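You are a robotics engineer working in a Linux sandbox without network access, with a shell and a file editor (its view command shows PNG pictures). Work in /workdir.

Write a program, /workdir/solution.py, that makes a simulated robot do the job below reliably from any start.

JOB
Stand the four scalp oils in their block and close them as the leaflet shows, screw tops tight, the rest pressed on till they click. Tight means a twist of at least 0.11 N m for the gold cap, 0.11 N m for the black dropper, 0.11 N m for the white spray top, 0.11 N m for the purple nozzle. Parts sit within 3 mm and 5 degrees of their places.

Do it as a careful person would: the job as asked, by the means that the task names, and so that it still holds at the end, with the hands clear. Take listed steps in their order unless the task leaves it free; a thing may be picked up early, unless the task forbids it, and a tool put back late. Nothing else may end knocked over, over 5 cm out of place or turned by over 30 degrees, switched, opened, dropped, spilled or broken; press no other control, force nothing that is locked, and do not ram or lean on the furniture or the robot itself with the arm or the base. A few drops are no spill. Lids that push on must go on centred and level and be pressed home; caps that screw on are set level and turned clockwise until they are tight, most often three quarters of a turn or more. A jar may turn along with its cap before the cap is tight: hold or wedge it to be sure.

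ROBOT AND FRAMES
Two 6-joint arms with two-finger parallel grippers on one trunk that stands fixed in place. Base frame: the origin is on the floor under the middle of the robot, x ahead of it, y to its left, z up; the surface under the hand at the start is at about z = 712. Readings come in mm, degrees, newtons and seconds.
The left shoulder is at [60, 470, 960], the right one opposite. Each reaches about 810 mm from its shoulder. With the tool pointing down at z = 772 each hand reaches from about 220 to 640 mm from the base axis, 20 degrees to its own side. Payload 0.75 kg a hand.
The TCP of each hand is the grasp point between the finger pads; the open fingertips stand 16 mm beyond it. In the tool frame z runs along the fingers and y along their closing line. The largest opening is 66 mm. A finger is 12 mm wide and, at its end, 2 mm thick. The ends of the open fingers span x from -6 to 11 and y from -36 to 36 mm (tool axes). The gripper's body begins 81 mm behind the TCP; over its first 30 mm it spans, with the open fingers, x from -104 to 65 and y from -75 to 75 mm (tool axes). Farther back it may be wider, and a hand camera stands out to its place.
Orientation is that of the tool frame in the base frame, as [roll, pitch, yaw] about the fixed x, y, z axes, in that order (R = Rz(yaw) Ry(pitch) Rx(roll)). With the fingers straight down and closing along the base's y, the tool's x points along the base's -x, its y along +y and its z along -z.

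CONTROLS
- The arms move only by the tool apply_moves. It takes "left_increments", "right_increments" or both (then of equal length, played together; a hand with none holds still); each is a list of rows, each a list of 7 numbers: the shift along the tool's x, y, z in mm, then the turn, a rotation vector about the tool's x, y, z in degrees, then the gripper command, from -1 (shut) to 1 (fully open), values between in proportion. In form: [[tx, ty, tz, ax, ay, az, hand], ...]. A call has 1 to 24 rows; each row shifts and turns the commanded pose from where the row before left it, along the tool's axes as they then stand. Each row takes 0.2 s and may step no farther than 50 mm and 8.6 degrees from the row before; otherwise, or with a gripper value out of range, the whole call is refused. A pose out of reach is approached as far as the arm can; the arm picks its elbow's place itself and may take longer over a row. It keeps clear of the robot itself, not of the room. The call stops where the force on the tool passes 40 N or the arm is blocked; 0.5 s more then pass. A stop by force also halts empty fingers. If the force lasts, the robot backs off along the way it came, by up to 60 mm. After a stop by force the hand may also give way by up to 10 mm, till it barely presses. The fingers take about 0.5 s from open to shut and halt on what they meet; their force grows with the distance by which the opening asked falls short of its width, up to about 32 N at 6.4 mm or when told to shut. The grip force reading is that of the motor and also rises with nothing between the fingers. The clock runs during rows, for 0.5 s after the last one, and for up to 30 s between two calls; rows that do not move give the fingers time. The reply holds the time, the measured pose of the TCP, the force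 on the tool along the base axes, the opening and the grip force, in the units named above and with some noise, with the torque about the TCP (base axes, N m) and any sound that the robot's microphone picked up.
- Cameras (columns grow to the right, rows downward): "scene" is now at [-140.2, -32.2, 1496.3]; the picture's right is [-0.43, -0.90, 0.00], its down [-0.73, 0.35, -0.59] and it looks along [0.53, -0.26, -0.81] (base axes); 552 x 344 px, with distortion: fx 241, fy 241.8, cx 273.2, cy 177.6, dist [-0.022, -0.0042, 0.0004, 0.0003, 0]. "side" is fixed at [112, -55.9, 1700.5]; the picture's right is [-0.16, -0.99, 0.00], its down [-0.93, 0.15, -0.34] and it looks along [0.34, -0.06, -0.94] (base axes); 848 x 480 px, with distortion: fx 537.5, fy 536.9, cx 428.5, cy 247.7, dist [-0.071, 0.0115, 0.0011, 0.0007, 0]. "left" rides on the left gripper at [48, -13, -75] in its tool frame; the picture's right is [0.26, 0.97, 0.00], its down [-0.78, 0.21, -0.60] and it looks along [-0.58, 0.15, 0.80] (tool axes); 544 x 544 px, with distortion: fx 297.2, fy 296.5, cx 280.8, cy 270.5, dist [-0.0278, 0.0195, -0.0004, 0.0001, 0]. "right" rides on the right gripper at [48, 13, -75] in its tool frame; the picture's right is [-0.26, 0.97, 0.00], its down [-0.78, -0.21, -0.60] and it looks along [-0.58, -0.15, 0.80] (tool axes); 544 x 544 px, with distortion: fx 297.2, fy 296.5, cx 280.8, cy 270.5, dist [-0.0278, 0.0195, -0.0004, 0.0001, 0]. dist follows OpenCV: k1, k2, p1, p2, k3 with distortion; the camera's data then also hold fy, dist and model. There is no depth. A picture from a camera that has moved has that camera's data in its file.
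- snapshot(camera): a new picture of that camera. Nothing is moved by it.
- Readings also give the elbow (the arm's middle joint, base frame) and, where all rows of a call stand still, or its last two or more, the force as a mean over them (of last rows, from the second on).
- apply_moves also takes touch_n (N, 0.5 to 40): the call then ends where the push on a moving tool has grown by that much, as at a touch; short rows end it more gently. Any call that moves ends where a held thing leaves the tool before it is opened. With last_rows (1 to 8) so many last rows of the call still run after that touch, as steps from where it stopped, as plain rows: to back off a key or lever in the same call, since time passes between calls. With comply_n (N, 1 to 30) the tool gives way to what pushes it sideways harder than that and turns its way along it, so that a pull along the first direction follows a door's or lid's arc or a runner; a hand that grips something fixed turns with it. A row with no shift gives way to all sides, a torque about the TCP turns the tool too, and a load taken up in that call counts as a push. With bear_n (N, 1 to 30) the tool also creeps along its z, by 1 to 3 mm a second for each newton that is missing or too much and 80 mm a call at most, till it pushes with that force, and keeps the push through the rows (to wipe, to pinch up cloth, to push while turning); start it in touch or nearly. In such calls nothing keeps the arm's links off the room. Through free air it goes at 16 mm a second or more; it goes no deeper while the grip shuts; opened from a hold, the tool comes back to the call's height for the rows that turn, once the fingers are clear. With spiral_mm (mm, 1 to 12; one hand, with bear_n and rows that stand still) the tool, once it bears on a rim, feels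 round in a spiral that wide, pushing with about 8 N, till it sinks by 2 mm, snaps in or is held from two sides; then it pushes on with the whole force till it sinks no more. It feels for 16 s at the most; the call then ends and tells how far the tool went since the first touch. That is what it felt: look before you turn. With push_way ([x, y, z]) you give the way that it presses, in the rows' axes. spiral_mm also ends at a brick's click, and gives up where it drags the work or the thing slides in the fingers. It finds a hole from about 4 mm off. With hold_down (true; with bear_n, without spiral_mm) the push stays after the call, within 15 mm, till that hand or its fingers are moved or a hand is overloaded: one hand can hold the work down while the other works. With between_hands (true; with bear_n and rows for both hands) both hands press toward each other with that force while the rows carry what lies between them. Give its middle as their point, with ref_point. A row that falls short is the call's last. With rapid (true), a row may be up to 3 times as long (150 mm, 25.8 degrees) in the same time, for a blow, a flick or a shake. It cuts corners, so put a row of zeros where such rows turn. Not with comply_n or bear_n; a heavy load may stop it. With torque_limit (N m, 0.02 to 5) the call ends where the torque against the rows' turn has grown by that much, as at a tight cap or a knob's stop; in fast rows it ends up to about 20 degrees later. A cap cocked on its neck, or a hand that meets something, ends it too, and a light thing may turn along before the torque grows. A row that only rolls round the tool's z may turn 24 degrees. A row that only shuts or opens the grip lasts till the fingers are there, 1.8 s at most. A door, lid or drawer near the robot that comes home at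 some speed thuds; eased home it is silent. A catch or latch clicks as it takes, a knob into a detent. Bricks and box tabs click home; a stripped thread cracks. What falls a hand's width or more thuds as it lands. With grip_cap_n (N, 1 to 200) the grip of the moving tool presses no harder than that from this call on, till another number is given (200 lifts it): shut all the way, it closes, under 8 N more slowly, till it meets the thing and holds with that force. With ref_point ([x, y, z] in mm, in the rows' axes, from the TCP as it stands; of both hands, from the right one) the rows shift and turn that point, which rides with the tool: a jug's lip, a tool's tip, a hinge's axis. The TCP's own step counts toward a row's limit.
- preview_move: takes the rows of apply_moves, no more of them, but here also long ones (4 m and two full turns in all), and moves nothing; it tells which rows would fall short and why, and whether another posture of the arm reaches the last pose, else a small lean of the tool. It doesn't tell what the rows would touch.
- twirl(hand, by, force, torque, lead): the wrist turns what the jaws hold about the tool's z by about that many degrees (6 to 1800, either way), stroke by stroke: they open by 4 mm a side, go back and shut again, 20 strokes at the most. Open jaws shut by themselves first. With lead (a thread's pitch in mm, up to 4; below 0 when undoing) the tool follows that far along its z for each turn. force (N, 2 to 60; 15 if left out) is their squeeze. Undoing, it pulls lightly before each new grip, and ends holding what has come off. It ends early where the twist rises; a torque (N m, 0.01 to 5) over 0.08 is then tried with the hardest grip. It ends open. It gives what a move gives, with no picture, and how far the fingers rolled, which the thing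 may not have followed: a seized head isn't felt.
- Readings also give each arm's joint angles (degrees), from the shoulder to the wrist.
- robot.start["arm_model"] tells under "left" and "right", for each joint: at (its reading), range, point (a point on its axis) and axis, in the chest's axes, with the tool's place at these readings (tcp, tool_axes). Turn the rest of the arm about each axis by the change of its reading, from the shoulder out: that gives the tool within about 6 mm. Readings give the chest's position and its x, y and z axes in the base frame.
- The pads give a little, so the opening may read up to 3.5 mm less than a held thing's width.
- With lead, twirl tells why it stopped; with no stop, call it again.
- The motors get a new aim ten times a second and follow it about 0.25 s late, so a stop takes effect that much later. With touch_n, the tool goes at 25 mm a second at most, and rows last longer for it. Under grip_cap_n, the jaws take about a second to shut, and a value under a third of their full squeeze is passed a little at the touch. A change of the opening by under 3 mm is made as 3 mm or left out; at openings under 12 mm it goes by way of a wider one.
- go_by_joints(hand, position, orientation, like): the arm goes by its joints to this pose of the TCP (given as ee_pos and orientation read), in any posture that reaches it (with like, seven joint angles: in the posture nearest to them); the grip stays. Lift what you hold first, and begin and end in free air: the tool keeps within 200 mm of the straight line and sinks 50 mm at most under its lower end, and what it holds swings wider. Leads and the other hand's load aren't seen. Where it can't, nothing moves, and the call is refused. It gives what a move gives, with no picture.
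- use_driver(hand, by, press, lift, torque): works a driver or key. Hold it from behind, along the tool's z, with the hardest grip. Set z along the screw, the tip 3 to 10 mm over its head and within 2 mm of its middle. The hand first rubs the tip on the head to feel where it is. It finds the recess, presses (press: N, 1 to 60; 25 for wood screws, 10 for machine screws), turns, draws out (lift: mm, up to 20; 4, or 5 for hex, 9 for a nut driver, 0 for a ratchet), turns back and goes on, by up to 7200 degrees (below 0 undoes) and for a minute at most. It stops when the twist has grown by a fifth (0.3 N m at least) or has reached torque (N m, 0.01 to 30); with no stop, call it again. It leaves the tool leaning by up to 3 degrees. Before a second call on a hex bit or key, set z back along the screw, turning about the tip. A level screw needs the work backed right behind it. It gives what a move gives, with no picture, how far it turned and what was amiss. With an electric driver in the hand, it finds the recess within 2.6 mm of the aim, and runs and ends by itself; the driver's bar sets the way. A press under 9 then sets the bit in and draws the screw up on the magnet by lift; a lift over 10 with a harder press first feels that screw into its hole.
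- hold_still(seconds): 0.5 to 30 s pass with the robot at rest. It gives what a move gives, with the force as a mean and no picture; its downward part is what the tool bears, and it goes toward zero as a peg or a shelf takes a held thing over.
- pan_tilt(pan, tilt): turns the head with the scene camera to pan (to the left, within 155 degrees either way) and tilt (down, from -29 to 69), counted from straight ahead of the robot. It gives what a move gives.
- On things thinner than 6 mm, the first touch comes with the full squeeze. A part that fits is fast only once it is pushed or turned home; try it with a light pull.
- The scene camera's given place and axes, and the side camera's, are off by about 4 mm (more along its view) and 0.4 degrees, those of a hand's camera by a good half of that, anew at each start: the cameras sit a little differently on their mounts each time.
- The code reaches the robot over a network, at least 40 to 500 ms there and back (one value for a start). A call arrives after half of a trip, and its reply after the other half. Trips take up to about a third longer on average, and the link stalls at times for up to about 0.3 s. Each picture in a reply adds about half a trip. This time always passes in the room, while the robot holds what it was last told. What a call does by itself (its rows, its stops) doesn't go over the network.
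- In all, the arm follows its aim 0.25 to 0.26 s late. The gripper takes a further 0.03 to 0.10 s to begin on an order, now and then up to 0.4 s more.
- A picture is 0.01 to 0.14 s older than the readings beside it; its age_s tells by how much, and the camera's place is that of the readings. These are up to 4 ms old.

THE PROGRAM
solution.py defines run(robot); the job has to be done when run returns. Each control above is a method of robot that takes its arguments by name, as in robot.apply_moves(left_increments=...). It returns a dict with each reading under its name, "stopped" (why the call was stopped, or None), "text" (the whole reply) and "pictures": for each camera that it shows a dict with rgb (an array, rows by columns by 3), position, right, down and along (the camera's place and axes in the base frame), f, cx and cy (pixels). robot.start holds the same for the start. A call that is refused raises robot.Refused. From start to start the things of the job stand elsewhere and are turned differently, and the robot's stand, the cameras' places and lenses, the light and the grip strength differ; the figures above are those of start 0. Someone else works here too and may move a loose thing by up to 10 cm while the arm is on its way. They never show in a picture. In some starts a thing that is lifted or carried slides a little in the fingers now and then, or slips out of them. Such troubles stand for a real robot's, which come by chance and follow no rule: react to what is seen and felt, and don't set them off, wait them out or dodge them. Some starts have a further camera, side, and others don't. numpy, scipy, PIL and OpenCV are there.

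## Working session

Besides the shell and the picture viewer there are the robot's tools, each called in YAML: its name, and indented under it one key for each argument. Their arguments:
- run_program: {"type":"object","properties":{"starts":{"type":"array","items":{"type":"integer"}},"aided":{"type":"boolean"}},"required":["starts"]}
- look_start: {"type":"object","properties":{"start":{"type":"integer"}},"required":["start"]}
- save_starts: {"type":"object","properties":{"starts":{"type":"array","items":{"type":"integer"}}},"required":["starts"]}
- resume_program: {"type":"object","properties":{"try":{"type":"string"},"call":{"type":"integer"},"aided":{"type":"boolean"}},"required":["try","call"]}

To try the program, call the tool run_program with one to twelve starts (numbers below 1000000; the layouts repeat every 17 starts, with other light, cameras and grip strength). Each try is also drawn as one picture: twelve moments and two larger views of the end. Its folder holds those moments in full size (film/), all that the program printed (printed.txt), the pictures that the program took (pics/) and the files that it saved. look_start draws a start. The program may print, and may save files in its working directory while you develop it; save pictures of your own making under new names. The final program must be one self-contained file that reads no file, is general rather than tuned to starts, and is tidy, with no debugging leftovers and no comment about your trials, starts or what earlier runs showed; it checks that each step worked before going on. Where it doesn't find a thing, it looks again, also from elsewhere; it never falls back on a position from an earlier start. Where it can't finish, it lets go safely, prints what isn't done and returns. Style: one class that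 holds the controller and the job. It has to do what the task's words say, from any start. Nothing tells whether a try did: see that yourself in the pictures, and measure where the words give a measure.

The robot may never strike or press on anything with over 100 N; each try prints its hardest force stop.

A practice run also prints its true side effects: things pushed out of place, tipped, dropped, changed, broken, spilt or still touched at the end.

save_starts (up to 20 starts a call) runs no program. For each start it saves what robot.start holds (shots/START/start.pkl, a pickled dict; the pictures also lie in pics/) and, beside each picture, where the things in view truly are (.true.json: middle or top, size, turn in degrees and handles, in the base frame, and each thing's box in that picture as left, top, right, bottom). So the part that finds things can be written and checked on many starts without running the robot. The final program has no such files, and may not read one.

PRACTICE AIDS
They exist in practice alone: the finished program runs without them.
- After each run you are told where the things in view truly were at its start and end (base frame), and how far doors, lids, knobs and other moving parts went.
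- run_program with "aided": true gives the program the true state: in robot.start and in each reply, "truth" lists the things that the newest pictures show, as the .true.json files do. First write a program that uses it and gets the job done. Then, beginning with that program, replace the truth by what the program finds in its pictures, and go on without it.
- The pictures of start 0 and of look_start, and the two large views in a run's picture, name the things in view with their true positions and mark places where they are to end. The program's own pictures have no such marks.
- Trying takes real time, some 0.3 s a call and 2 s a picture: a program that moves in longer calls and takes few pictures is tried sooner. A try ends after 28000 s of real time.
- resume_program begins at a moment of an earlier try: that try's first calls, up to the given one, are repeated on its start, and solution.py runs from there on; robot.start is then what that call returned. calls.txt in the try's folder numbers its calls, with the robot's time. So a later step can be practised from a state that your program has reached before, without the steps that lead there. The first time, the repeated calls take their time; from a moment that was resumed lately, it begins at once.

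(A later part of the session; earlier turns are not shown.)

run_program:
  starts: [49,50,51,52,53,54,55,56,57,58,59,60]
  aided: true

```text
start 49: the program ran to its end; ended at 1583 s after 1082 calls; force stops 1, the hardest at 42 N; side effects: none; picture: runs/031_start49/film.png
truly, at the start (base frame, mm): brown square bottle middle [568.0, 176.0, 752.0], turned -40.0 degrees; blue square bottle middle [412.0, 53.0, 752.0], turned -168.0 degrees; green square bottle middle [315.0, 16.0, 760.0], turned 178.0 degrees; pink square bottle middle [366.0, 119.0, 762.0], turned -53.0 degrees; roller ball plug middle [508.0, -261.0, 795.0], turned -4.0 degrees; gold cap middle [656.0, -322.0, 724.0], turned -91.0 degrees; black dropper middle [504.0, -316.0, 787.0], turned -4.0 degrees; white spray top middle [500.0, -370.0, 776.0], turned -4.0 degrees; clear spray cover middle [625.0, -162.0, 724.0], turned 52.0 degrees; purple nozzle middle [292.0, -119.0, 723.0], turned -163.0 degrees; red tip cap middle [646.0, -388.0, 719.0], turned 67.0 degrees; dropper stand middle [504.0, -316.0, 752.0], turned -94.0 degrees; brass leg middle [346.0, -550.0, 765.0], turned 0.0 degrees; brass leg middle [346.0, -600.0, 765.0], turned 0.0 degrees; marble bottle block middle [496.0, -60.0, 729.0], turned -90.0 degrees; brass leg middle [346.0, -650.0, 765.0], turned 0.0 degrees
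truly, at the end (base frame, mm): brown square bottle middle [496.0, 36.0, 760.0], turned -93.0 degrees; blue square bottle middle [496.0, -26.0, 760.0], turned 178.0 degrees; green square bottle middle [496.0, -90.0, 768.0], turned 179.0 degrees; pink square bottle middle [496.0, -156.0, 770.0], turned -90.0 degrees; roller ball plug middle [496.0, 36.0, 803.0], turned 48.0 degrees; gold cap middle [496.0, 36.0, 803.0], turned -72.0 degrees; black dropper middle [496.0, -26.0, 782.0], turned -17.0 degrees; white spray top middle [496.0, -90.0, 787.0], turned 129.0 degrees; clear spray cover middle [496.0, -90.0, 832.0], turned 67.0 degrees; purple nozzle middle [496.0, -156.0, 831.0], turned -25.0 degrees; red tip cap middle [496.0, -156.0, 850.0], turned 53.0 degrees; brass leg middle [346.0, -550.0, 765.0], turned 0.0 degrees; brass leg middle [346.0, -600.0, 765.0], turned 0.0 degrees; brass leg middle [346.0, -650.0, 765.0], turned 0.0 degrees; leg block middle [346.0, -625.0, 722.0], turned -90.0 degrees; brass leg middle [346.0, -700.0, 765.0], turned 0.0 degrees
1415 s: the red tip cap would not go on
All four oils stand closed in their block.
calls 1082 pics 247 sim 1583.3 real 1079 cpu 126

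start 50: the program ran to its end; ended at 1504 s after 1007 calls; force stops 0; side effects: none; picture: runs/031_start50/film.png
truly, at the start (base frame, mm): brown square bottle middle [506.0, 159.0, 752.0], turned -62.0 degrees; blue square bottle middle [521.0, 261.0, 752.0], turned -105.0 degrees; green square bottle middle [595.0, 65.0, 760.0], turned 117.0 degrees; pink square bottle middle [399.0, 86.0, 762.0], turned 144.0 degrees; roller ball plug middle [482.0, -230.0, 795.0], turned 10.0 degrees; gold cap middle [398.0, 4.0, 724.0], turned -78.0 degrees; black dropper middle [491.0, -285.0, 787.0], turned 10.0 degrees; white spray top middle [501.0, -339.0, 776.0], turned 10.0 degrees; clear spray cover middle [357.0, -167.0, 724.0], turned 123.0 degrees; purple nozzle middle [342.0, -64.0, 723.0], turned -30.0 degrees; red tip cap middle [620.0, -310.0, 719.0], turned 24.0 degrees; dropper stand middle [491.0, -285.0, 752.0], turned -80.0 degrees; marble bottle block middle [496.0, -10.0, 729.0], turned -90.0 degrees; brass leg middle [346.0, -500.0, 765.0], turned 0.0 degrees; brass leg middle [346.0, -550.0, 765.0], turned 0.0 degrees
truly, at the end (base frame, mm): brown square bottle middle [496.0, 86.0, 760.0], turned -93.0 degrees; blue square bottle middle [496.0, 24.0, 760.0], turned -92.0 degrees; green square bottle middle [496.0, -40.0, 768.0], turned 88.0 degrees; pink square bottle middle [496.0, -106.0, 770.0], turned 178.0 degrees; roller ball plug middle [496.0, 86.0, 803.0], turned 92.0 degrees; gold cap middle [496.0, 86.0, 803.0], turned 159.0 degrees; black dropper middle [496.0, 24.0, 782.0], turned -38.0 degrees; white spray top middle [496.0, -40.0, 787.0], turned 93.0 degrees; clear spray cover middle [496.0, -40.0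, 832.0], turned -4.0 degrees; purple nozzle middle [496.0, -106.0, 831.0], turned -27.0 degrees; red tip cap middle [496.0, -106.0, 850.0], turned 146.0 degrees; brass leg middle [346.0, -500.0, 765.0], turned 0.0 degrees; brass leg middle [346.0, -550.0, 765.0], turned 0.0 degrees; brass leg middle [346.0, -600.0, 765.0], turned 0.0 degrees; brass leg middle [346.0, -650.0, 765.0], turned 0.0 degrees; leg block middle [346.0, -575.0, 722.0], turned -90.0 degrees
All four oils stand closed in their block.
calls 1007 pics 238 sim 1503.7 real 1057 cpu 129

start 51: the program ran to its end; ended at 1532 s after 1069 calls; force stops 0; side effects: none; picture: runs/031_start51/film.png
truly, at the start (base frame, mm): brown square bottle middle [453.0, -65.0, 752.0], turned 140.0 degrees; blue square bottle middle [659.0, 83.0, 752.0], turned -73.0 degrees; green square bottle middle [455.0, 94.0, 760.0], turned 139.0 degrees; pink square bottle middle [654.0, -18.0, 762.0], turned -118.0 degrees; roller ball plug middle [556.0, -213.0, 795.0], turned 1.0 degrees; gold cap middle [357.0, -182.0, 724.0], turned -89.0 degrees; black dropper middle [557.0, -268.0, 787.0], turned 1.0 degrees; white spray top middle [558.0, -323.0, 776.0], turned 1.0 degrees; clear spray cover middle [388.0, 4.0, 724.0], turned -151.0 degrees; purple nozzle middle [617.0, -442.0, 723.0], turned 8.0 degrees; red tip cap middle [459.0, -173.0, 719.0], turned 151.0 degrees; brass leg middle [396.0, -500.0, 765.0], turned 0.0 degrees; dropper stand middle [557.0, -268.0, 752.0], turned -89.0 degrees; brass leg middle [396.0, -550.0, 765.0], turned 0.0 degrees; marble bottle block middle [546.0, -10.0, 729.0], turned -90.0 degrees; brass leg middle [396.0, -600.0, 765.0], turned 0.0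 degrees
truly, at the end (base frame, mm): brown square bottle middle [546.0, 86.0, 760.0], turned 88.0 degrees; blue square bottle middle [546.0, 24.0, 760.0], turned -92.0 degrees; green square bottle middle [546.0, -40.0, 768.0], turned 89.0 degrees; pink square bottle middle [546.0, -106.0, 770.0], turned 179.0 degrees; roller ball plug middle [546.0, 86.0, 803.0], turned -41.0 degrees; gold cap middle [546.0, 86.0, 803.0], turned 177.0 degrees; black dropper middle [546.0, 24.0, 782.0], turned -79.0 degrees; white spray top middle [546.0, -40.0, 787.0], turned 125.0 degrees; clear spray cover middle [546.0, -40.0, 832.0], turned 156.0 degrees; purple nozzle middle [546.0, -106.0, 831.0], turned -50.0 degrees; red tip cap middle [546.0, -106.0, 850.0], turned 155.0 degrees; brass leg middle [396.0, -500.0, 765.0], turned 0.0 degrees; brass leg middle [396.0, -550.0, 765.0], turned 0.0 degrees; brass leg middle [396.0, -600.0, 765.0], turned 0.0 degrees; brass leg middle [396.0, -650.0, 765.0], turned 0.0 degrees; leg block middle [396.0, -575.0, 722.0], turned -90.0 degrees
All four oils stand closed in their block.
calls 1069 pics 216 sim 1532.2 real 1071 cpu 115

start 52: the program ran to its end; ended at 2061 s after 1050 calls; force stops 0; side effects: none; picture: runs/031_start52/film.png
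truly, at the start (base frame, mm): brown square bottle middle [572.0, 323.0, 752.0], turned -37.0 degrees; blue square bottle middle [330.0, 140.0, 752.0], turned -135.0 degrees; green square bottle middle [414.0, 160.0, 760.0], turned -90.0 degrees; pink square bottle middle [590.0, 66.0, 762.0], turned 123.0 degrees; roller ball plug middle [549.0, -108.0, 795.0], turned -5.0 degrees; gold cap middle [511.0, 268.0, 724.0], turned -167.0 degrees; black dropper middle [544.0, -163.0, 787.0], turned -5.0 degrees; white spray top middle [539.0, -218.0, 776.0], turned -5.0 degrees; clear spray cover middle [342.0, -193.0, 724.0], turned 50.0 degrees; purple nozzle middle [405.0, 42.0, 723.0], turned -129.0 degrees; red tip cap middle [322.0, -2.0, 719.0], turned 30.0 degrees; marble bottle block middle [496.0, 90.0, 729.0], turned -90.0 degrees; dropper stand middle [544.0, -163.0, 752.0], turned -95.0 degrees; brass leg middle [346.0, -400.0, 765.0], turned 0.0 degrees; brass leg middle [346.0, -450.0, 765.0], turned 0.0 degrees
truly, at the end (base frame, mm): brown square bottle middle [496.0, 186.0, 760.0], turned -93.0 degrees; blue square bottle middle [496.0, 124.0, 760.0], turned -92.0 degrees; green square bottle middle [496.0, 60.0, 768.0], turned -2.0 degrees; pink square bottle middle [496.0, -6.0, 770.0], turned 88.0 degrees; roller ball plug middle [496.0, 186.0, 803.0], turned 71.0 degrees; gold cap middle [496.0, 186.0, 803.0], turned -65.0 degrees; black dropper middle [496.0, 124.0, 782.0], turned -107.0 degrees; white spray top middle [496.0, 60.0, 787.0], turned 138.0 degrees; clear spray cover middle [496.0, 60.0, 832.0], turned 179.0 degrees; purple nozzle middle [496.0, -6.0, 831.0], turned -129.0 degrees; red tip cap middle [496.0, -6.0, 850.0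], turned 89.0 degrees; brass leg middle [346.0, -500.0, 765.0], turned 0.0 degrees; brass leg middle [346.0, -450.0, 765.0], turned 0.0 degrees; brass leg middle [346.0, -550.0, 765.0], turned 0.0 degrees; brass leg middle [346.0, -400.0, 765.0], turned 0.0 degrees; leg block middle [346.0, -475.0, 722.0], turned -90.0 degrees
All four oils stand closed in their block.
calls 1050 pics 257 sim 2060.3 real 1222 cpu 136

start 53: the program did not end by itself; ended at 199 s after 109 calls; force stops 0; side effects: none; picture: runs/031_start53/film.png
truly, at the start (base frame, mm): brown square bottle middle [293.0, 278.0, 752.0], turned -164.0 degrees; blue square bottle middle [466.0, 391.0, 752.0], turned 19.0 degrees; green square bottle middle [328.0, 177.0, 760.0], turned -72.0 degrees; pink square bottle middle [302.0, 425.0, 762.0], turned -97.0 degrees; roller ball plug middle [468.0, -46.0, 795.0], turned -5.0 degrees; gold cap middle [352.0, -111.0, 724.0], turned -134.0 degrees; black dropper middle [464.0, -101.0, 787.0], turned -5.0 degrees; white spray top middle [460.0, -156.0, 776.0], turned -5.0 degrees; clear spray cover middle [534.0, 161.0, 724.0], turned 120.0 degrees; purple nozzle middle [354.0, -240.0, 723.0], turned -60.0 degrees; red tip cap middle [536.0, -198.0, 719.0], turned 172.0 degrees; dropper stand middle [464.0, -101.0, 752.0], turned -95.0 degrees; marble bottle block middle [446.0, 140.0, 729.0], turned -90.0 degrees; brass leg middle [296.0, -350.0, 765.0], turned 0.0 degrees; brass leg middle [296.0, -400.0, 765.0], turned 0.0 degrees; brass leg middle [296.0, -450.0, 765.0], turned 0.0 degrees
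truly, at the end (base frame, mm): brown square bottle middle [293.0, 278.0, 752.0], turned -164.0 degrees; blue square bottle middle [466.0, 391.0, 752.0], turned 19.0 degrees; green square bottle middle [328.0, 177.0, 760.0], turned -72.0 degrees; pink square bottle middle [302.0, 425.0, 762.0], turned -97.0 degrees; roller ball plug middle [468.0, -46.0, 795.0], turned -5.0 degrees; gold cap middle [352.0, -111.0, 724.0], turned -134.0 degrees; black dropper middle [464.0, -101.0, 787.0], turned -5.0 degrees; white spray top middle [460.0, -156.0, 776.0], turned -5.0 degrees; clear spray cover middle [534.0, 161.0, 724.0], turned 120.0 degrees; purple nozzle middle [354.0, -240.0, 723.0], turned -60.0 degrees; red tip cap middle [536.0, -198.0, 719.0], turned 172.0 degrees; marble bottle block middle [446.0, 140.0, 729.0], turned -90.0 degrees; brass leg middle [296.0, -500.0, 765.0], turned 0.0 degrees; brass leg middle [296.0, -450.0, 765.0], turned 0.0 degrees; brass leg middle [296.0, -400.0, 765.0], turned 0.0 degrees; brass leg middle [296.0, -350.0, 765.0], turned 0.0 degrees

start 54: the program did not end by itself; ended at 1319 s after 710 calls; force stops 0; side effects: none; picture: runs/031_start54/film.png
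truly, at the start (base frame, mm): brown square bottle middle [563.0, 222.0, 752.0], turned -43.0 degrees; blue square bottle middle [358.0, 483.0, 752.0], turned 70.0 degrees; green square bottle middle [311.0, 235.0, 760.0], turned -37.0 degrees; pink square bottle middle [335.0, 407.0, 762.0], turned 57.0 degrees; roller ball plug middle [529.0, -10.0, 795.0], turned 15.0 degrees; gold cap middle [446.0, -105.0, 724.0], turned -11.0 degrees; black dropper middle [543.0, -63.0, 787.0], turned 15.0 degrees; white spray top middle [557.0, -116.0, 776.0], turned 15.0 degrees; clear spray cover middle [356.0, -214.0, 724.0], turned -121.0 degrees; purple nozzle middle [546.0, 125.0, 723.0], turned 32.0 degrees; red tip cap middle [434.0, -40.0, 719.0], turned -10.0 degrees; marble bottle block middle [446.0, 190.0, 729.0], turned -90.0 degrees; brass leg middle [296.0, -300.0, 765.0], turned 0.0 degrees; brass leg middle [296.0, -350.0, 765.0], turned 0.0 degrees; dropper stand middle [543.0, -63.0, 752.0], turned -75.0 degrees; brass leg middle [296.0, -400.0, 765.0], turned 0.0 degrees
truly, at the end (base frame, mm): brown square bottle middle [446.0, 286.0, 760.0], turned -91.0 degrees; blue square bottle middle [446.0, 224.0, 760.0], turned 88.0 degrees; green square bottle middle [446.0, 160.0, 768.0], turned -1.0 degrees; pink square bottle middle [445.0, 94.0, 770.0], turned 90.0 degrees; roller ball plug middle [446.0, 286.0, 803.0], turned 92.0 degrees; gold cap middle [446.0, 286.0, 803.0], turned 131.0 degrees; black dropper middle [446.0, 224.0, 782.0], turned -87.0 degrees; white spray top middle [446.0, 160.0, 787.0], turned -175.0 degrees; clear spray cover middle [446.0, 160.0, 832.0], turned 155.0 degrees; purple nozzle middle [546.0, 125.0, 723.0],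 turned 32.0 degrees; red tip cap middle [434.0, -40.0, 719.0], turned -10.0 degrees; marble bottle block middle [446.0, 190.0, 729.0], turned -90.0 degrees; brass leg middle [296.0, -450.0, 765.0], turned 0.0 degrees; brass leg middle [296.0, -400.0, 765.0], turned 0.0 degrees; dropper stand middle [542.0, -63.0, 752.0], turned -75.0 degrees; brass leg middle [296.0, -350.0, 765.0], turned 0.0 degrees

start 55: the program ran to its end; ended at 1542 s after 1139 calls; force stops 0; side effects: none; picture: runs/031_start55/film.png
truly, at the start (base frame, mm): brown square bottle middle [414.0, 138.0, 752.0], turned -163.0 degrees; blue square bottle middle [639.0, 422.0, 752.0], turned 145.0 degrees; green square bottle middle [339.0, 86.0, 760.0], turned -47.0 degrees; pink square bottle middle [300.0, 237.0, 762.0], turned 2.0 degrees; roller ball plug middle [545.0, -131.0, 795.0], turned 1.0 degrees; gold cap middle [426.0, 202.0, 724.0], turned -141.0 degrees; black dropper middle [546.0, -186.0, 787.0], turned 1.0 degrees; white spray top middle [546.0, -241.0, 776.0], turned 1.0 degrees; clear spray cover middle [405.0, 4.0, 724.0], turned 165.0 degrees; purple nozzle middle [393.0, -248.0, 723.0], turned 114.0 degrees; red tip cap middle [299.0, 10.0, 719.0], turned 80.0 degrees; copper spoon middle [346.0, -692.0, 720.0], turned 90.0 degrees; brass leg middle [346.0, -550.0, 765.0], turned 0.0 degrees; red candle cup middle [346.0, -835.0, 727.0], turned 0.0 degrees; marble bottle block middle [496.0, 90.0, 729.0], turned -90.0 degrees; brass leg middle [346.0, -500.0, 765.0], turned 0.0 degrees
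truly, at the end (base frame, mm): brown square bottle middle [496.0, 186.0, 760.0], turned 178.0 degrees; blue square bottle middle [496.0, 124.0, 760.0], turned 88.0 degrees; green square bottle middle [496.0, 60.0, 768.0], turned -92.0 degrees; pink square bottle middle [497.0, -7.0, 770.0], turned 90.0 degrees; roller ball plug middle [496.0, 186.0, 803.0], turned -32.0 degrees; gold cap middle [496.0, 186.0, 803.0], turned -161.0 degrees; black dropper middle [496.0, 124.0, 782.0], turned -93.0 degrees; white spray top middle [496.0, 60.0, 787.0], turned -126.0 degrees; clear spray cover middle [496.0, 60.0, 832.0], turned 169.0 degrees; purple nozzle middle [497.0, -7.0, 831.0], turned -4.0 degrees; red tip cap middle [497.0, -7.0, 850.0], turned 82.0 degrees; brass leg middle [346.0, -500.0, 765.0], turned 0.0 degrees; brass leg middle [346.0, -450.0, 765.0], turned 0.0 degrees; brass leg middle [346.0, -550.0, 765.0], turned 0.0 degrees; brass leg middle [346.0, -400.0, 765.0], turned 0.0 degrees; leg block middle [346.0, -475.0, 722.0], turned -90.0 degrees
1179 s: the purple nozzle has slid in the fingers
1277 s: the purple nozzle would not go on
All four oils stand closed in their block.
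calls 1139 pics 243 sim 1541.7 real 1110 cpu 128

start 56: the program ran to its end; ended at 1950 s after 1157 calls; force stops 0; side effects: none; picture: runs/031_start56/film.png
truly, at the start (base frame, mm): brown square bottle middle [444.0, 304.0, 752.0], turned 31.0 degrees; blue square bottle middle [570.0, 216.0, 752.0], turned 146.0 degrees; green square bottle middle [618.0, 338.0, 760.0], turned -14.0 degrees; pink square bottle middle [317.0, 157.0, 762.0], turned -107.0 degrees; roller ball plug middle [409.0, -142.0, 795.0], turned 13.0 degrees; gold cap middle [590.0, 107.0, 724.0], turned -65.0 degrees; black dropper middle [422.0, -196.0, 787.0], turned 13.0 degrees; white spray top middle [435.0, -249.0, 776.0], turned 13.0 degrees; clear spray cover middle [313.0, 62.0, 724.0], turned 140.0 degrees; purple nozzle middle [290.0, -161.0, 723.0], turned -65.0 degrees; red tip cap middle [530.0, -261.0, 719.0], turned 71.0 degrees; dropper stand middle [422.0, -196.0, 752.0], turned -77.0 degrees; marble bottle block middle [446.0, 90.0, 729.0], turned -90.0 degrees; brass leg middle [296.0, -400.0, 765.0], turned 0.0 degrees; brass leg middle [296.0, -450.0, 765.0], turned 0.0 degrees
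truly, at the end (base frame, mm): brown square bottle middle [446.0, 186.0, 760.0], turned -2.0 degrees; blue square bottle middle [446.0, 124.0, 760.0], turned 88.0 degrees; green square bottle middle [446.0, 60.0, 768.0], turned -91.0 degrees; pink square bottle middle [446.0, -6.0, 770.0], turned 179.0 degrees; roller ball plug middle [446.0, 186.0, 803.0], turned 96.0 degrees; gold cap middle [446.0, 186.0, 803.0], turned 128.0 degrees; black dropper middle [446.0, 124.0, 782.0], turned -113.0 degrees; white spray top middle [446.0, 60.0, 787.0], turned -115.0 degrees; clear spray cover middle [446.0, 60.0, 832.0], turned 167.0 degrees; purple nozzle middle [446.0, -6.0, 831.0], turned 14.0 degrees; red tip cap middle [446.0, -6.0, 850.0], turned 94.0 degrees; brass leg middle [296.0, -500.0, 765.0], turned 0.0 degrees; brass leg middle [296.0, -450.0, 765.0], turned 0.0 degrees; brass leg middle [296.0, -550.0, 765.0], turned 0.0 degrees; brass leg middle [296.0, -400.0, 765.0], turned 0.0 degrees; leg block middle [296.0, -475.0, 722.0], turned -90.0 degrees
1435 s: the purple nozzle would not go on
1737 s: the red tip cap would not go on
All four oils stand closed in their block.
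calls 1157 pics 264 sim 1950.3 real 1211 cpu 140

start 57: the program ran to its end; ended at 1420 s after 918 calls; force stops 0; side effects: none; picture: runs/031_start57/film.png
truly, at the start (base frame, mm): brown square bottle middle [322.0, 32.0, 752.0], turned -76.0 degrees; blue square bottle middle [537.0, 281.0, 752.0], turned -164.0 degrees; green square bottle middle [363.0, 275.0, 760.0], turned -98.0 degrees; pink square bottle middle [350.0, 193.0, 762.0], turned -15.0 degrees; roller ball plug middle [504.0, -145.0, 795.0], turned -10.0 degrees; gold cap middle [367.0, -58.0, 724.0], turned -25.0 degrees; black dropper middle [494.0, -199.0, 787.0], turned -10.0 degrees; white spray top middle [484.0, -253.0, 776.0], turned -10.0 degrees; clear spray cover middle [405.0, -311.0, 724.0], turned -111.0 degrees; purple nozzle middle [631.0, -88.0, 723.0], turned -116.0 degrees; red tip cap middle [384.0, 106.0, 719.0], turned -109.0 degrees; marble bottle block middle [496.0, 40.0, 729.0], turned -90.0 degrees; brass leg middle [346.0, -600.0, 765.0], turned 0.0 degrees; copper spoon middle [346.0, -742.0, 720.0], turned 90.0 degrees; brass leg middle [346.0, -550.0, 765.0], turned 0.0 degrees; red candle cup middle [346.0, -885.0, 727.0], turned 0.0 degrees
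truly, at the end (base frame, mm): brown square bottle middle [496.0, 136.0, 760.0], turned -90.0 degrees; blue square bottle middle [496.0, 74.0, 760.0], turned 178.0 degrees; green square bottle middle [496.0, 11.0, 768.0], turned -90.0 degrees; pink square bottle middle [496.0, -56.0, 770.0], turned -91.0 degrees; roller ball plug middle [496.0, 136.0, 803.0], turned -93.0 degrees; gold cap middle [496.0, 136.0, 803.0], turned -46.0 degrees; black dropper middle [496.0, 74.0, 782.0], turned -102.0 degrees; white spray top middle [496.0, 11.0, 787.0], turned 100.0 degrees; clear spray cover middle [496.0, 11.0, 832.0], turned 176.0 degrees; purple nozzle middle [496.0, -56.0, 831.0], turned -32.0 degrees; red tip cap middle [496.0, -56.0, 850.0], turned 65.0 degrees; brass leg middle [346.0, -500.0, 765.0], turned 0.0 degrees; brass leg middle [346.0, -450.0, 765.0], turned 0.0 degrees; brass leg middle [346.0, -550.0, 765.0], turned 0.0 degrees; brass leg middle [346.0, -600.0, 765.0], turned 0.0 degrees; leg block middle [346.0, -525.0, 722.0], turned -90.0 degrees
All four oils stand closed in their block.
calls 918 pics 206 sim 1419.9 real 1003 cpu 116

start 58: the program did not end by itself; ended at 350 s after 159 calls; force stops 0; side effects: none; picture: runs/031_start58/film.png
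truly, at the start (base frame, mm): brown square bottle middle [369.0, 146.0, 752.0], turned -36.0 degrees; blue square bottle middle [418.0, 417.0, 752.0], turned -104.0 degrees; green square bottle middle [606.0, 77.0, 760.0], turned 32.0 degrees; pink square bottle middle [365.0, 303.0, 762.0], turned -36.0 degrees; roller ball plug middle [416.0, -48.0, 795.0], turned -7.0 degrees; gold cap middle [541.0, 48.0, 724.0], turned 103.0 degrees; black dropper middle [410.0, -103.0, 787.0], turned -7.0 degrees; white spray top middle [403.0, -158.0, 776.0], turned -7.0 degrees; clear spray cover middle [504.0, -33.0, 724.0], turned -7.0 degrees; purple nozzle middle [247.0, -28.0, 723.0], turned 153.0 degrees; red tip cap middle [275.0, -124.0, 719.0], turned -71.0 degrees; marble bottle block middle [446.0, 140.0, 729.0], turned -90.0 degrees; dropper stand middle [410.0, -103.0, 752.0], turned -97.0 degrees; brass leg middle [296.0, -350.0, 765.0], turned 0.0 degrees; brass leg middle [296.0, -400.0, 765.0], turned 0.0 degrees; brass leg middle [296.0, -450.0, 765.0], turned 0.0 degrees
truly, at the end (base frame, mm): brown square bottle middle [369.0, 146.0, 752.0], turned -36.0 degrees; blue square bottle middle [418.0, 417.0, 752.0], turned -104.0 degrees; green square bottle middle [606.0, 77.0, 760.0], turned 32.0 degrees; pink square bottle middle [365.0, 303.0, 762.0], turned -36.0 degrees; roller ball plug middle [416.0, -48.0, 795.0], turned -7.0 degrees; gold cap middle [541.0, 48.0, 724.0], turned 103.0 degrees; black dropper middle [410.0, -103.0, 787.0], turned -7.0 degrees; white spray top middle [403.0, -158.0, 776.0], turned -7.0 degrees; clear spray cover middle [504.0, -33.0, 724.0], turned -7.0 degrees; purple nozzle middle [247.0, -28.0, 723.0],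 turned 153.0 degrees; red tip cap middle [275.0, -124.0, 719.0], turned -71.0 degrees; dropper stand middle [410.0, -103.0, 752.0], turned -97.0 degrees; brass leg middle [296.0, -350.0, 765.0], turned 0.0 degrees; brass leg middle [296.0, -400.0, 765.0], turned 0.0 degrees; marble bottle block middle [446.0, 140.0, 729.0], turned -90.0 degrees; leg block middle [296.0, -425.0, 722.0], turned -90.0 degrees

start 59: the program ran to its end; ended at 1723 s after 1186 calls; force stops 0; side effects: none; picture: runs/031_start59/film.png
truly, at the start (base frame, mm): brown square bottle middle [412.0, 317.0, 752.0], turned -52.0 degrees; blue square bottle middle [355.0, 238.0, 752.0], turned -47.0 degrees; green square bottle middle [593.0, 131.0, 760.0], turned 26.0 degrees; pink square bottle middle [527.0, 303.0, 762.0], turned 35.0 degrees; roller ball plug middle [504.0, -107.0, 795.0], turned 2.0 degrees; gold cap middle [388.0, -327.0, 724.0], turned 17.0 degrees; black dropper middle [506.0, -162.0, 787.0], turned 2.0 degrees; white spray top middle [508.0, -217.0, 776.0], turned 2.0 degrees; clear spray cover middle [402.0, -243.0, 724.0], turned -43.0 degrees; purple nozzle middle [378.0, -129.0, 723.0], turned 67.0 degrees; red tip cap middle [340.0, -31.0, 719.0], turned 80.0 degrees; dropper stand middle [506.0, -162.0, 752.0], turned -88.0 degrees; marble bottle block middle [446.0, 90.0, 729.0], turned -90.0 degrees; brass leg middle [296.0, -400.0, 765.0], turned 0.0 degrees; brass leg middle [296.0, -450.0, 765.0], turned 0.0 degrees; leaflet middle [744.0, 107.0, 845.0], turned -91.0 degrees
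truly, at the end (base frame, mm): brown square bottle middle [446.0, 186.0, 760.0], turned -93.0 degrees; blue square bottle middle [446.0, 124.0, 760.0], turned -2.0 degrees; green square bottle middle [446.0, 60.0, 768.0], turned -2.0 degrees; pink square bottle middle [446.0, -6.0, 770.0], turned 0.0 degrees; roller ball plug middle [446.0, 186.0, 803.0], turned 69.0 degrees; gold cap middle [446.0, 186.0, 803.0], turned -28.0 degrees; black dropper middle [446.0, 124.0, 782.0], turned -88.0 degrees; white spray top middle [446.0, 60.0, 787.0], turned -127.0 degrees; clear spray cover middle [446.0, 60.0, 832.0], turned 40.0 degrees; purple nozzle middle [446.0, -6.0, 831.0], turned -105.0 degrees; red tip cap middle [447.0, 28.0, 753.0], turned -180.0 degrees; brass leg middle [296.0, -500.0, 765.0], turned 0.0 degrees; brass leg middle [296.0, -450.0, 765.0], turned 0.0 degrees; brass leg middle [296.0, -550.0, 765.0], turned 0.0 degrees; brass leg middle [296.0, -400.0, 765.0], turned 0.0 degrees; leg block middle [296.0, -475.0, 722.0], turned -90.0 degrees
655 s: the red tip cap is not where it was
1493 s: the red tip cap is not on its place
Stopped: not found: red tip cap
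Not done: red tip cap
calls 1186 pics 320 sim 1723.4 real 1181 cpu 166

start 60: the program ran to its end; ended at 1608 s after 1040 calls; force stops 0; side effects: none; picture: runs/031_start60/film.png
truly, at the start (base frame, mm): brown square bottle middle [339.0, 178.0, 752.0], turned -4.0 degrees; blue square bottle middle [401.0, 491.0, 752.0], turned 129.0 degrees; green square bottle middle [241.0, 181.0, 760.0], turned 70.0 degrees; pink square bottle middle [339.0, 261.0, 762.0], turned 8.0 degrees; roller ball plug middle [509.0, -11.0, 795.0], turned -7.0 degrees; gold cap middle [552.0, 197.0, 724.0], turned -137.0 degrees; black dropper middle [502.0, -65.0, 787.0], turned -7.0 degrees; white spray top middle [495.0, -120.0, 776.0], turned -7.0 degrees; clear spray cover middle [522.0, 87.0, 724.0], turned -99.0 degrees; purple nozzle middle [235.0, 108.0, 723.0], turned -79.0 degrees; red tip cap middle [595.0, -178.0, 719.0], turned 17.0 degrees; marble bottle block middle [446.0, 190.0, 729.0], turned -90.0 degrees; brass leg middle [296.0, -300.0, 765.0], turned 0.0 degrees; dropper stand middle [502.0, -65.0, 752.0], turned -97.0 degrees; brass leg middle [296.0, -350.0, 765.0], turned 0.0 degrees; brass leg middle [296.0, -400.0, 765.0], turned 0.0 degrees
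truly, at the end (base frame, mm): brown square bottle middle [446.0, 286.0, 760.0], turned -2.0 degrees; blue square bottle middle [446.0, 224.0, 760.0], turned 88.0 degrees; green square bottle middle [446.0, 160.0, 768.0], turned 0.0 degrees; pink square bottle middle [446.0, 94.0, 770.0], turned 89.0 degrees; roller ball plug middle [446.0, 286.0, 803.0], turned -29.0 degrees; gold cap middle [446.0, 286.0, 803.0], turned -58.0 degrees; black dropper middle [446.0, 224.0, 782.0], turned -89.0 degrees; white spray top middle [446.0, 160.0, 787.0], turned -90.0 degrees; clear spray cover middle [446.0, 160.0, 832.0], turned -53.0 degrees; purple nozzle middle [446.0, 94.0, 831.0], turned -58.0 degrees; red tip cap middle [446.0, 94.0, 850.0], turned 83.0 degrees; brass leg middle [296.0, -450.0, 765.0], turned 0.0 degrees; brass leg middle [296.0, -400.0, 765.0], turned 0.0 degrees; brass leg middle [296.0, -350.0, 765.0], turned 0.0 degrees; copper spoon middle [296.0, -592.0, 720.0], turned 90.0 degrees; brass leg middle [296.0, -300.0, 765.0], turned 0.0 degrees
531 s: the green bottle left the fingers
All four oils stand closed in their block.
calls 1040 pics 252 sim 1608.1 real 1098 cpu 134
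```

```bash
cd /workdir && ls && ls runs | tail -30 && wc -l src/*.py && cat dev/brief.sh dev/lg.sh
```

```text
dev
pics
runs
shots
solution.py
src
start0
tmp
023_start5
024_start5
025_start5
026_start5
027_start34
027_start41
027_start43
028_start35
028_start36
028_start37
028_start38
028_start40
028_start44
028_start45
028_start46
029_start35
030_start47
030_start48
031_start49
031_start50
031_start51
031_start52
031_start53
031_start54
031_start55
031_start56
031_start57
031_start58
031_start59
031_start60
   176 src/a_geometry.py
    71 src/b_gripper.py
   214 src/c_block.py
   187 src/d_parts.py
   273 src/e_finding.py
   234 src/m_robot.py
   315 src/n_plan.py
   234 src/o_act.py
   233 src/p_close.py
  1937 total
#!/bin/bash
for r in "$@"; do echo "#### $r"; grep -a "plan \|FAILED\|loosen\|push_home\|thud\|crack\|strokes\|located .* False\|left the tool\|force on" runs/$r/log.txt | sed 's/^[0-9]*\/[0-9]* *loosen/L/; s/cost //; s/ [0-9.]*s$//; s/plan //; s/lean //' | cut -c1-110 | tr '\n' ';' | sed 's/;L/ L/g; s/;/\n/g'; done
#!/bin/bash
# lg.sh RUN lo hi [pattern to drop]
awk -F/ -v a=$2 -v b=$3 '$1>=a && $1<=b' runs/$1/log.txt | grep -v "${4:-XXXX}" | cut -c1-${W:-140}
```

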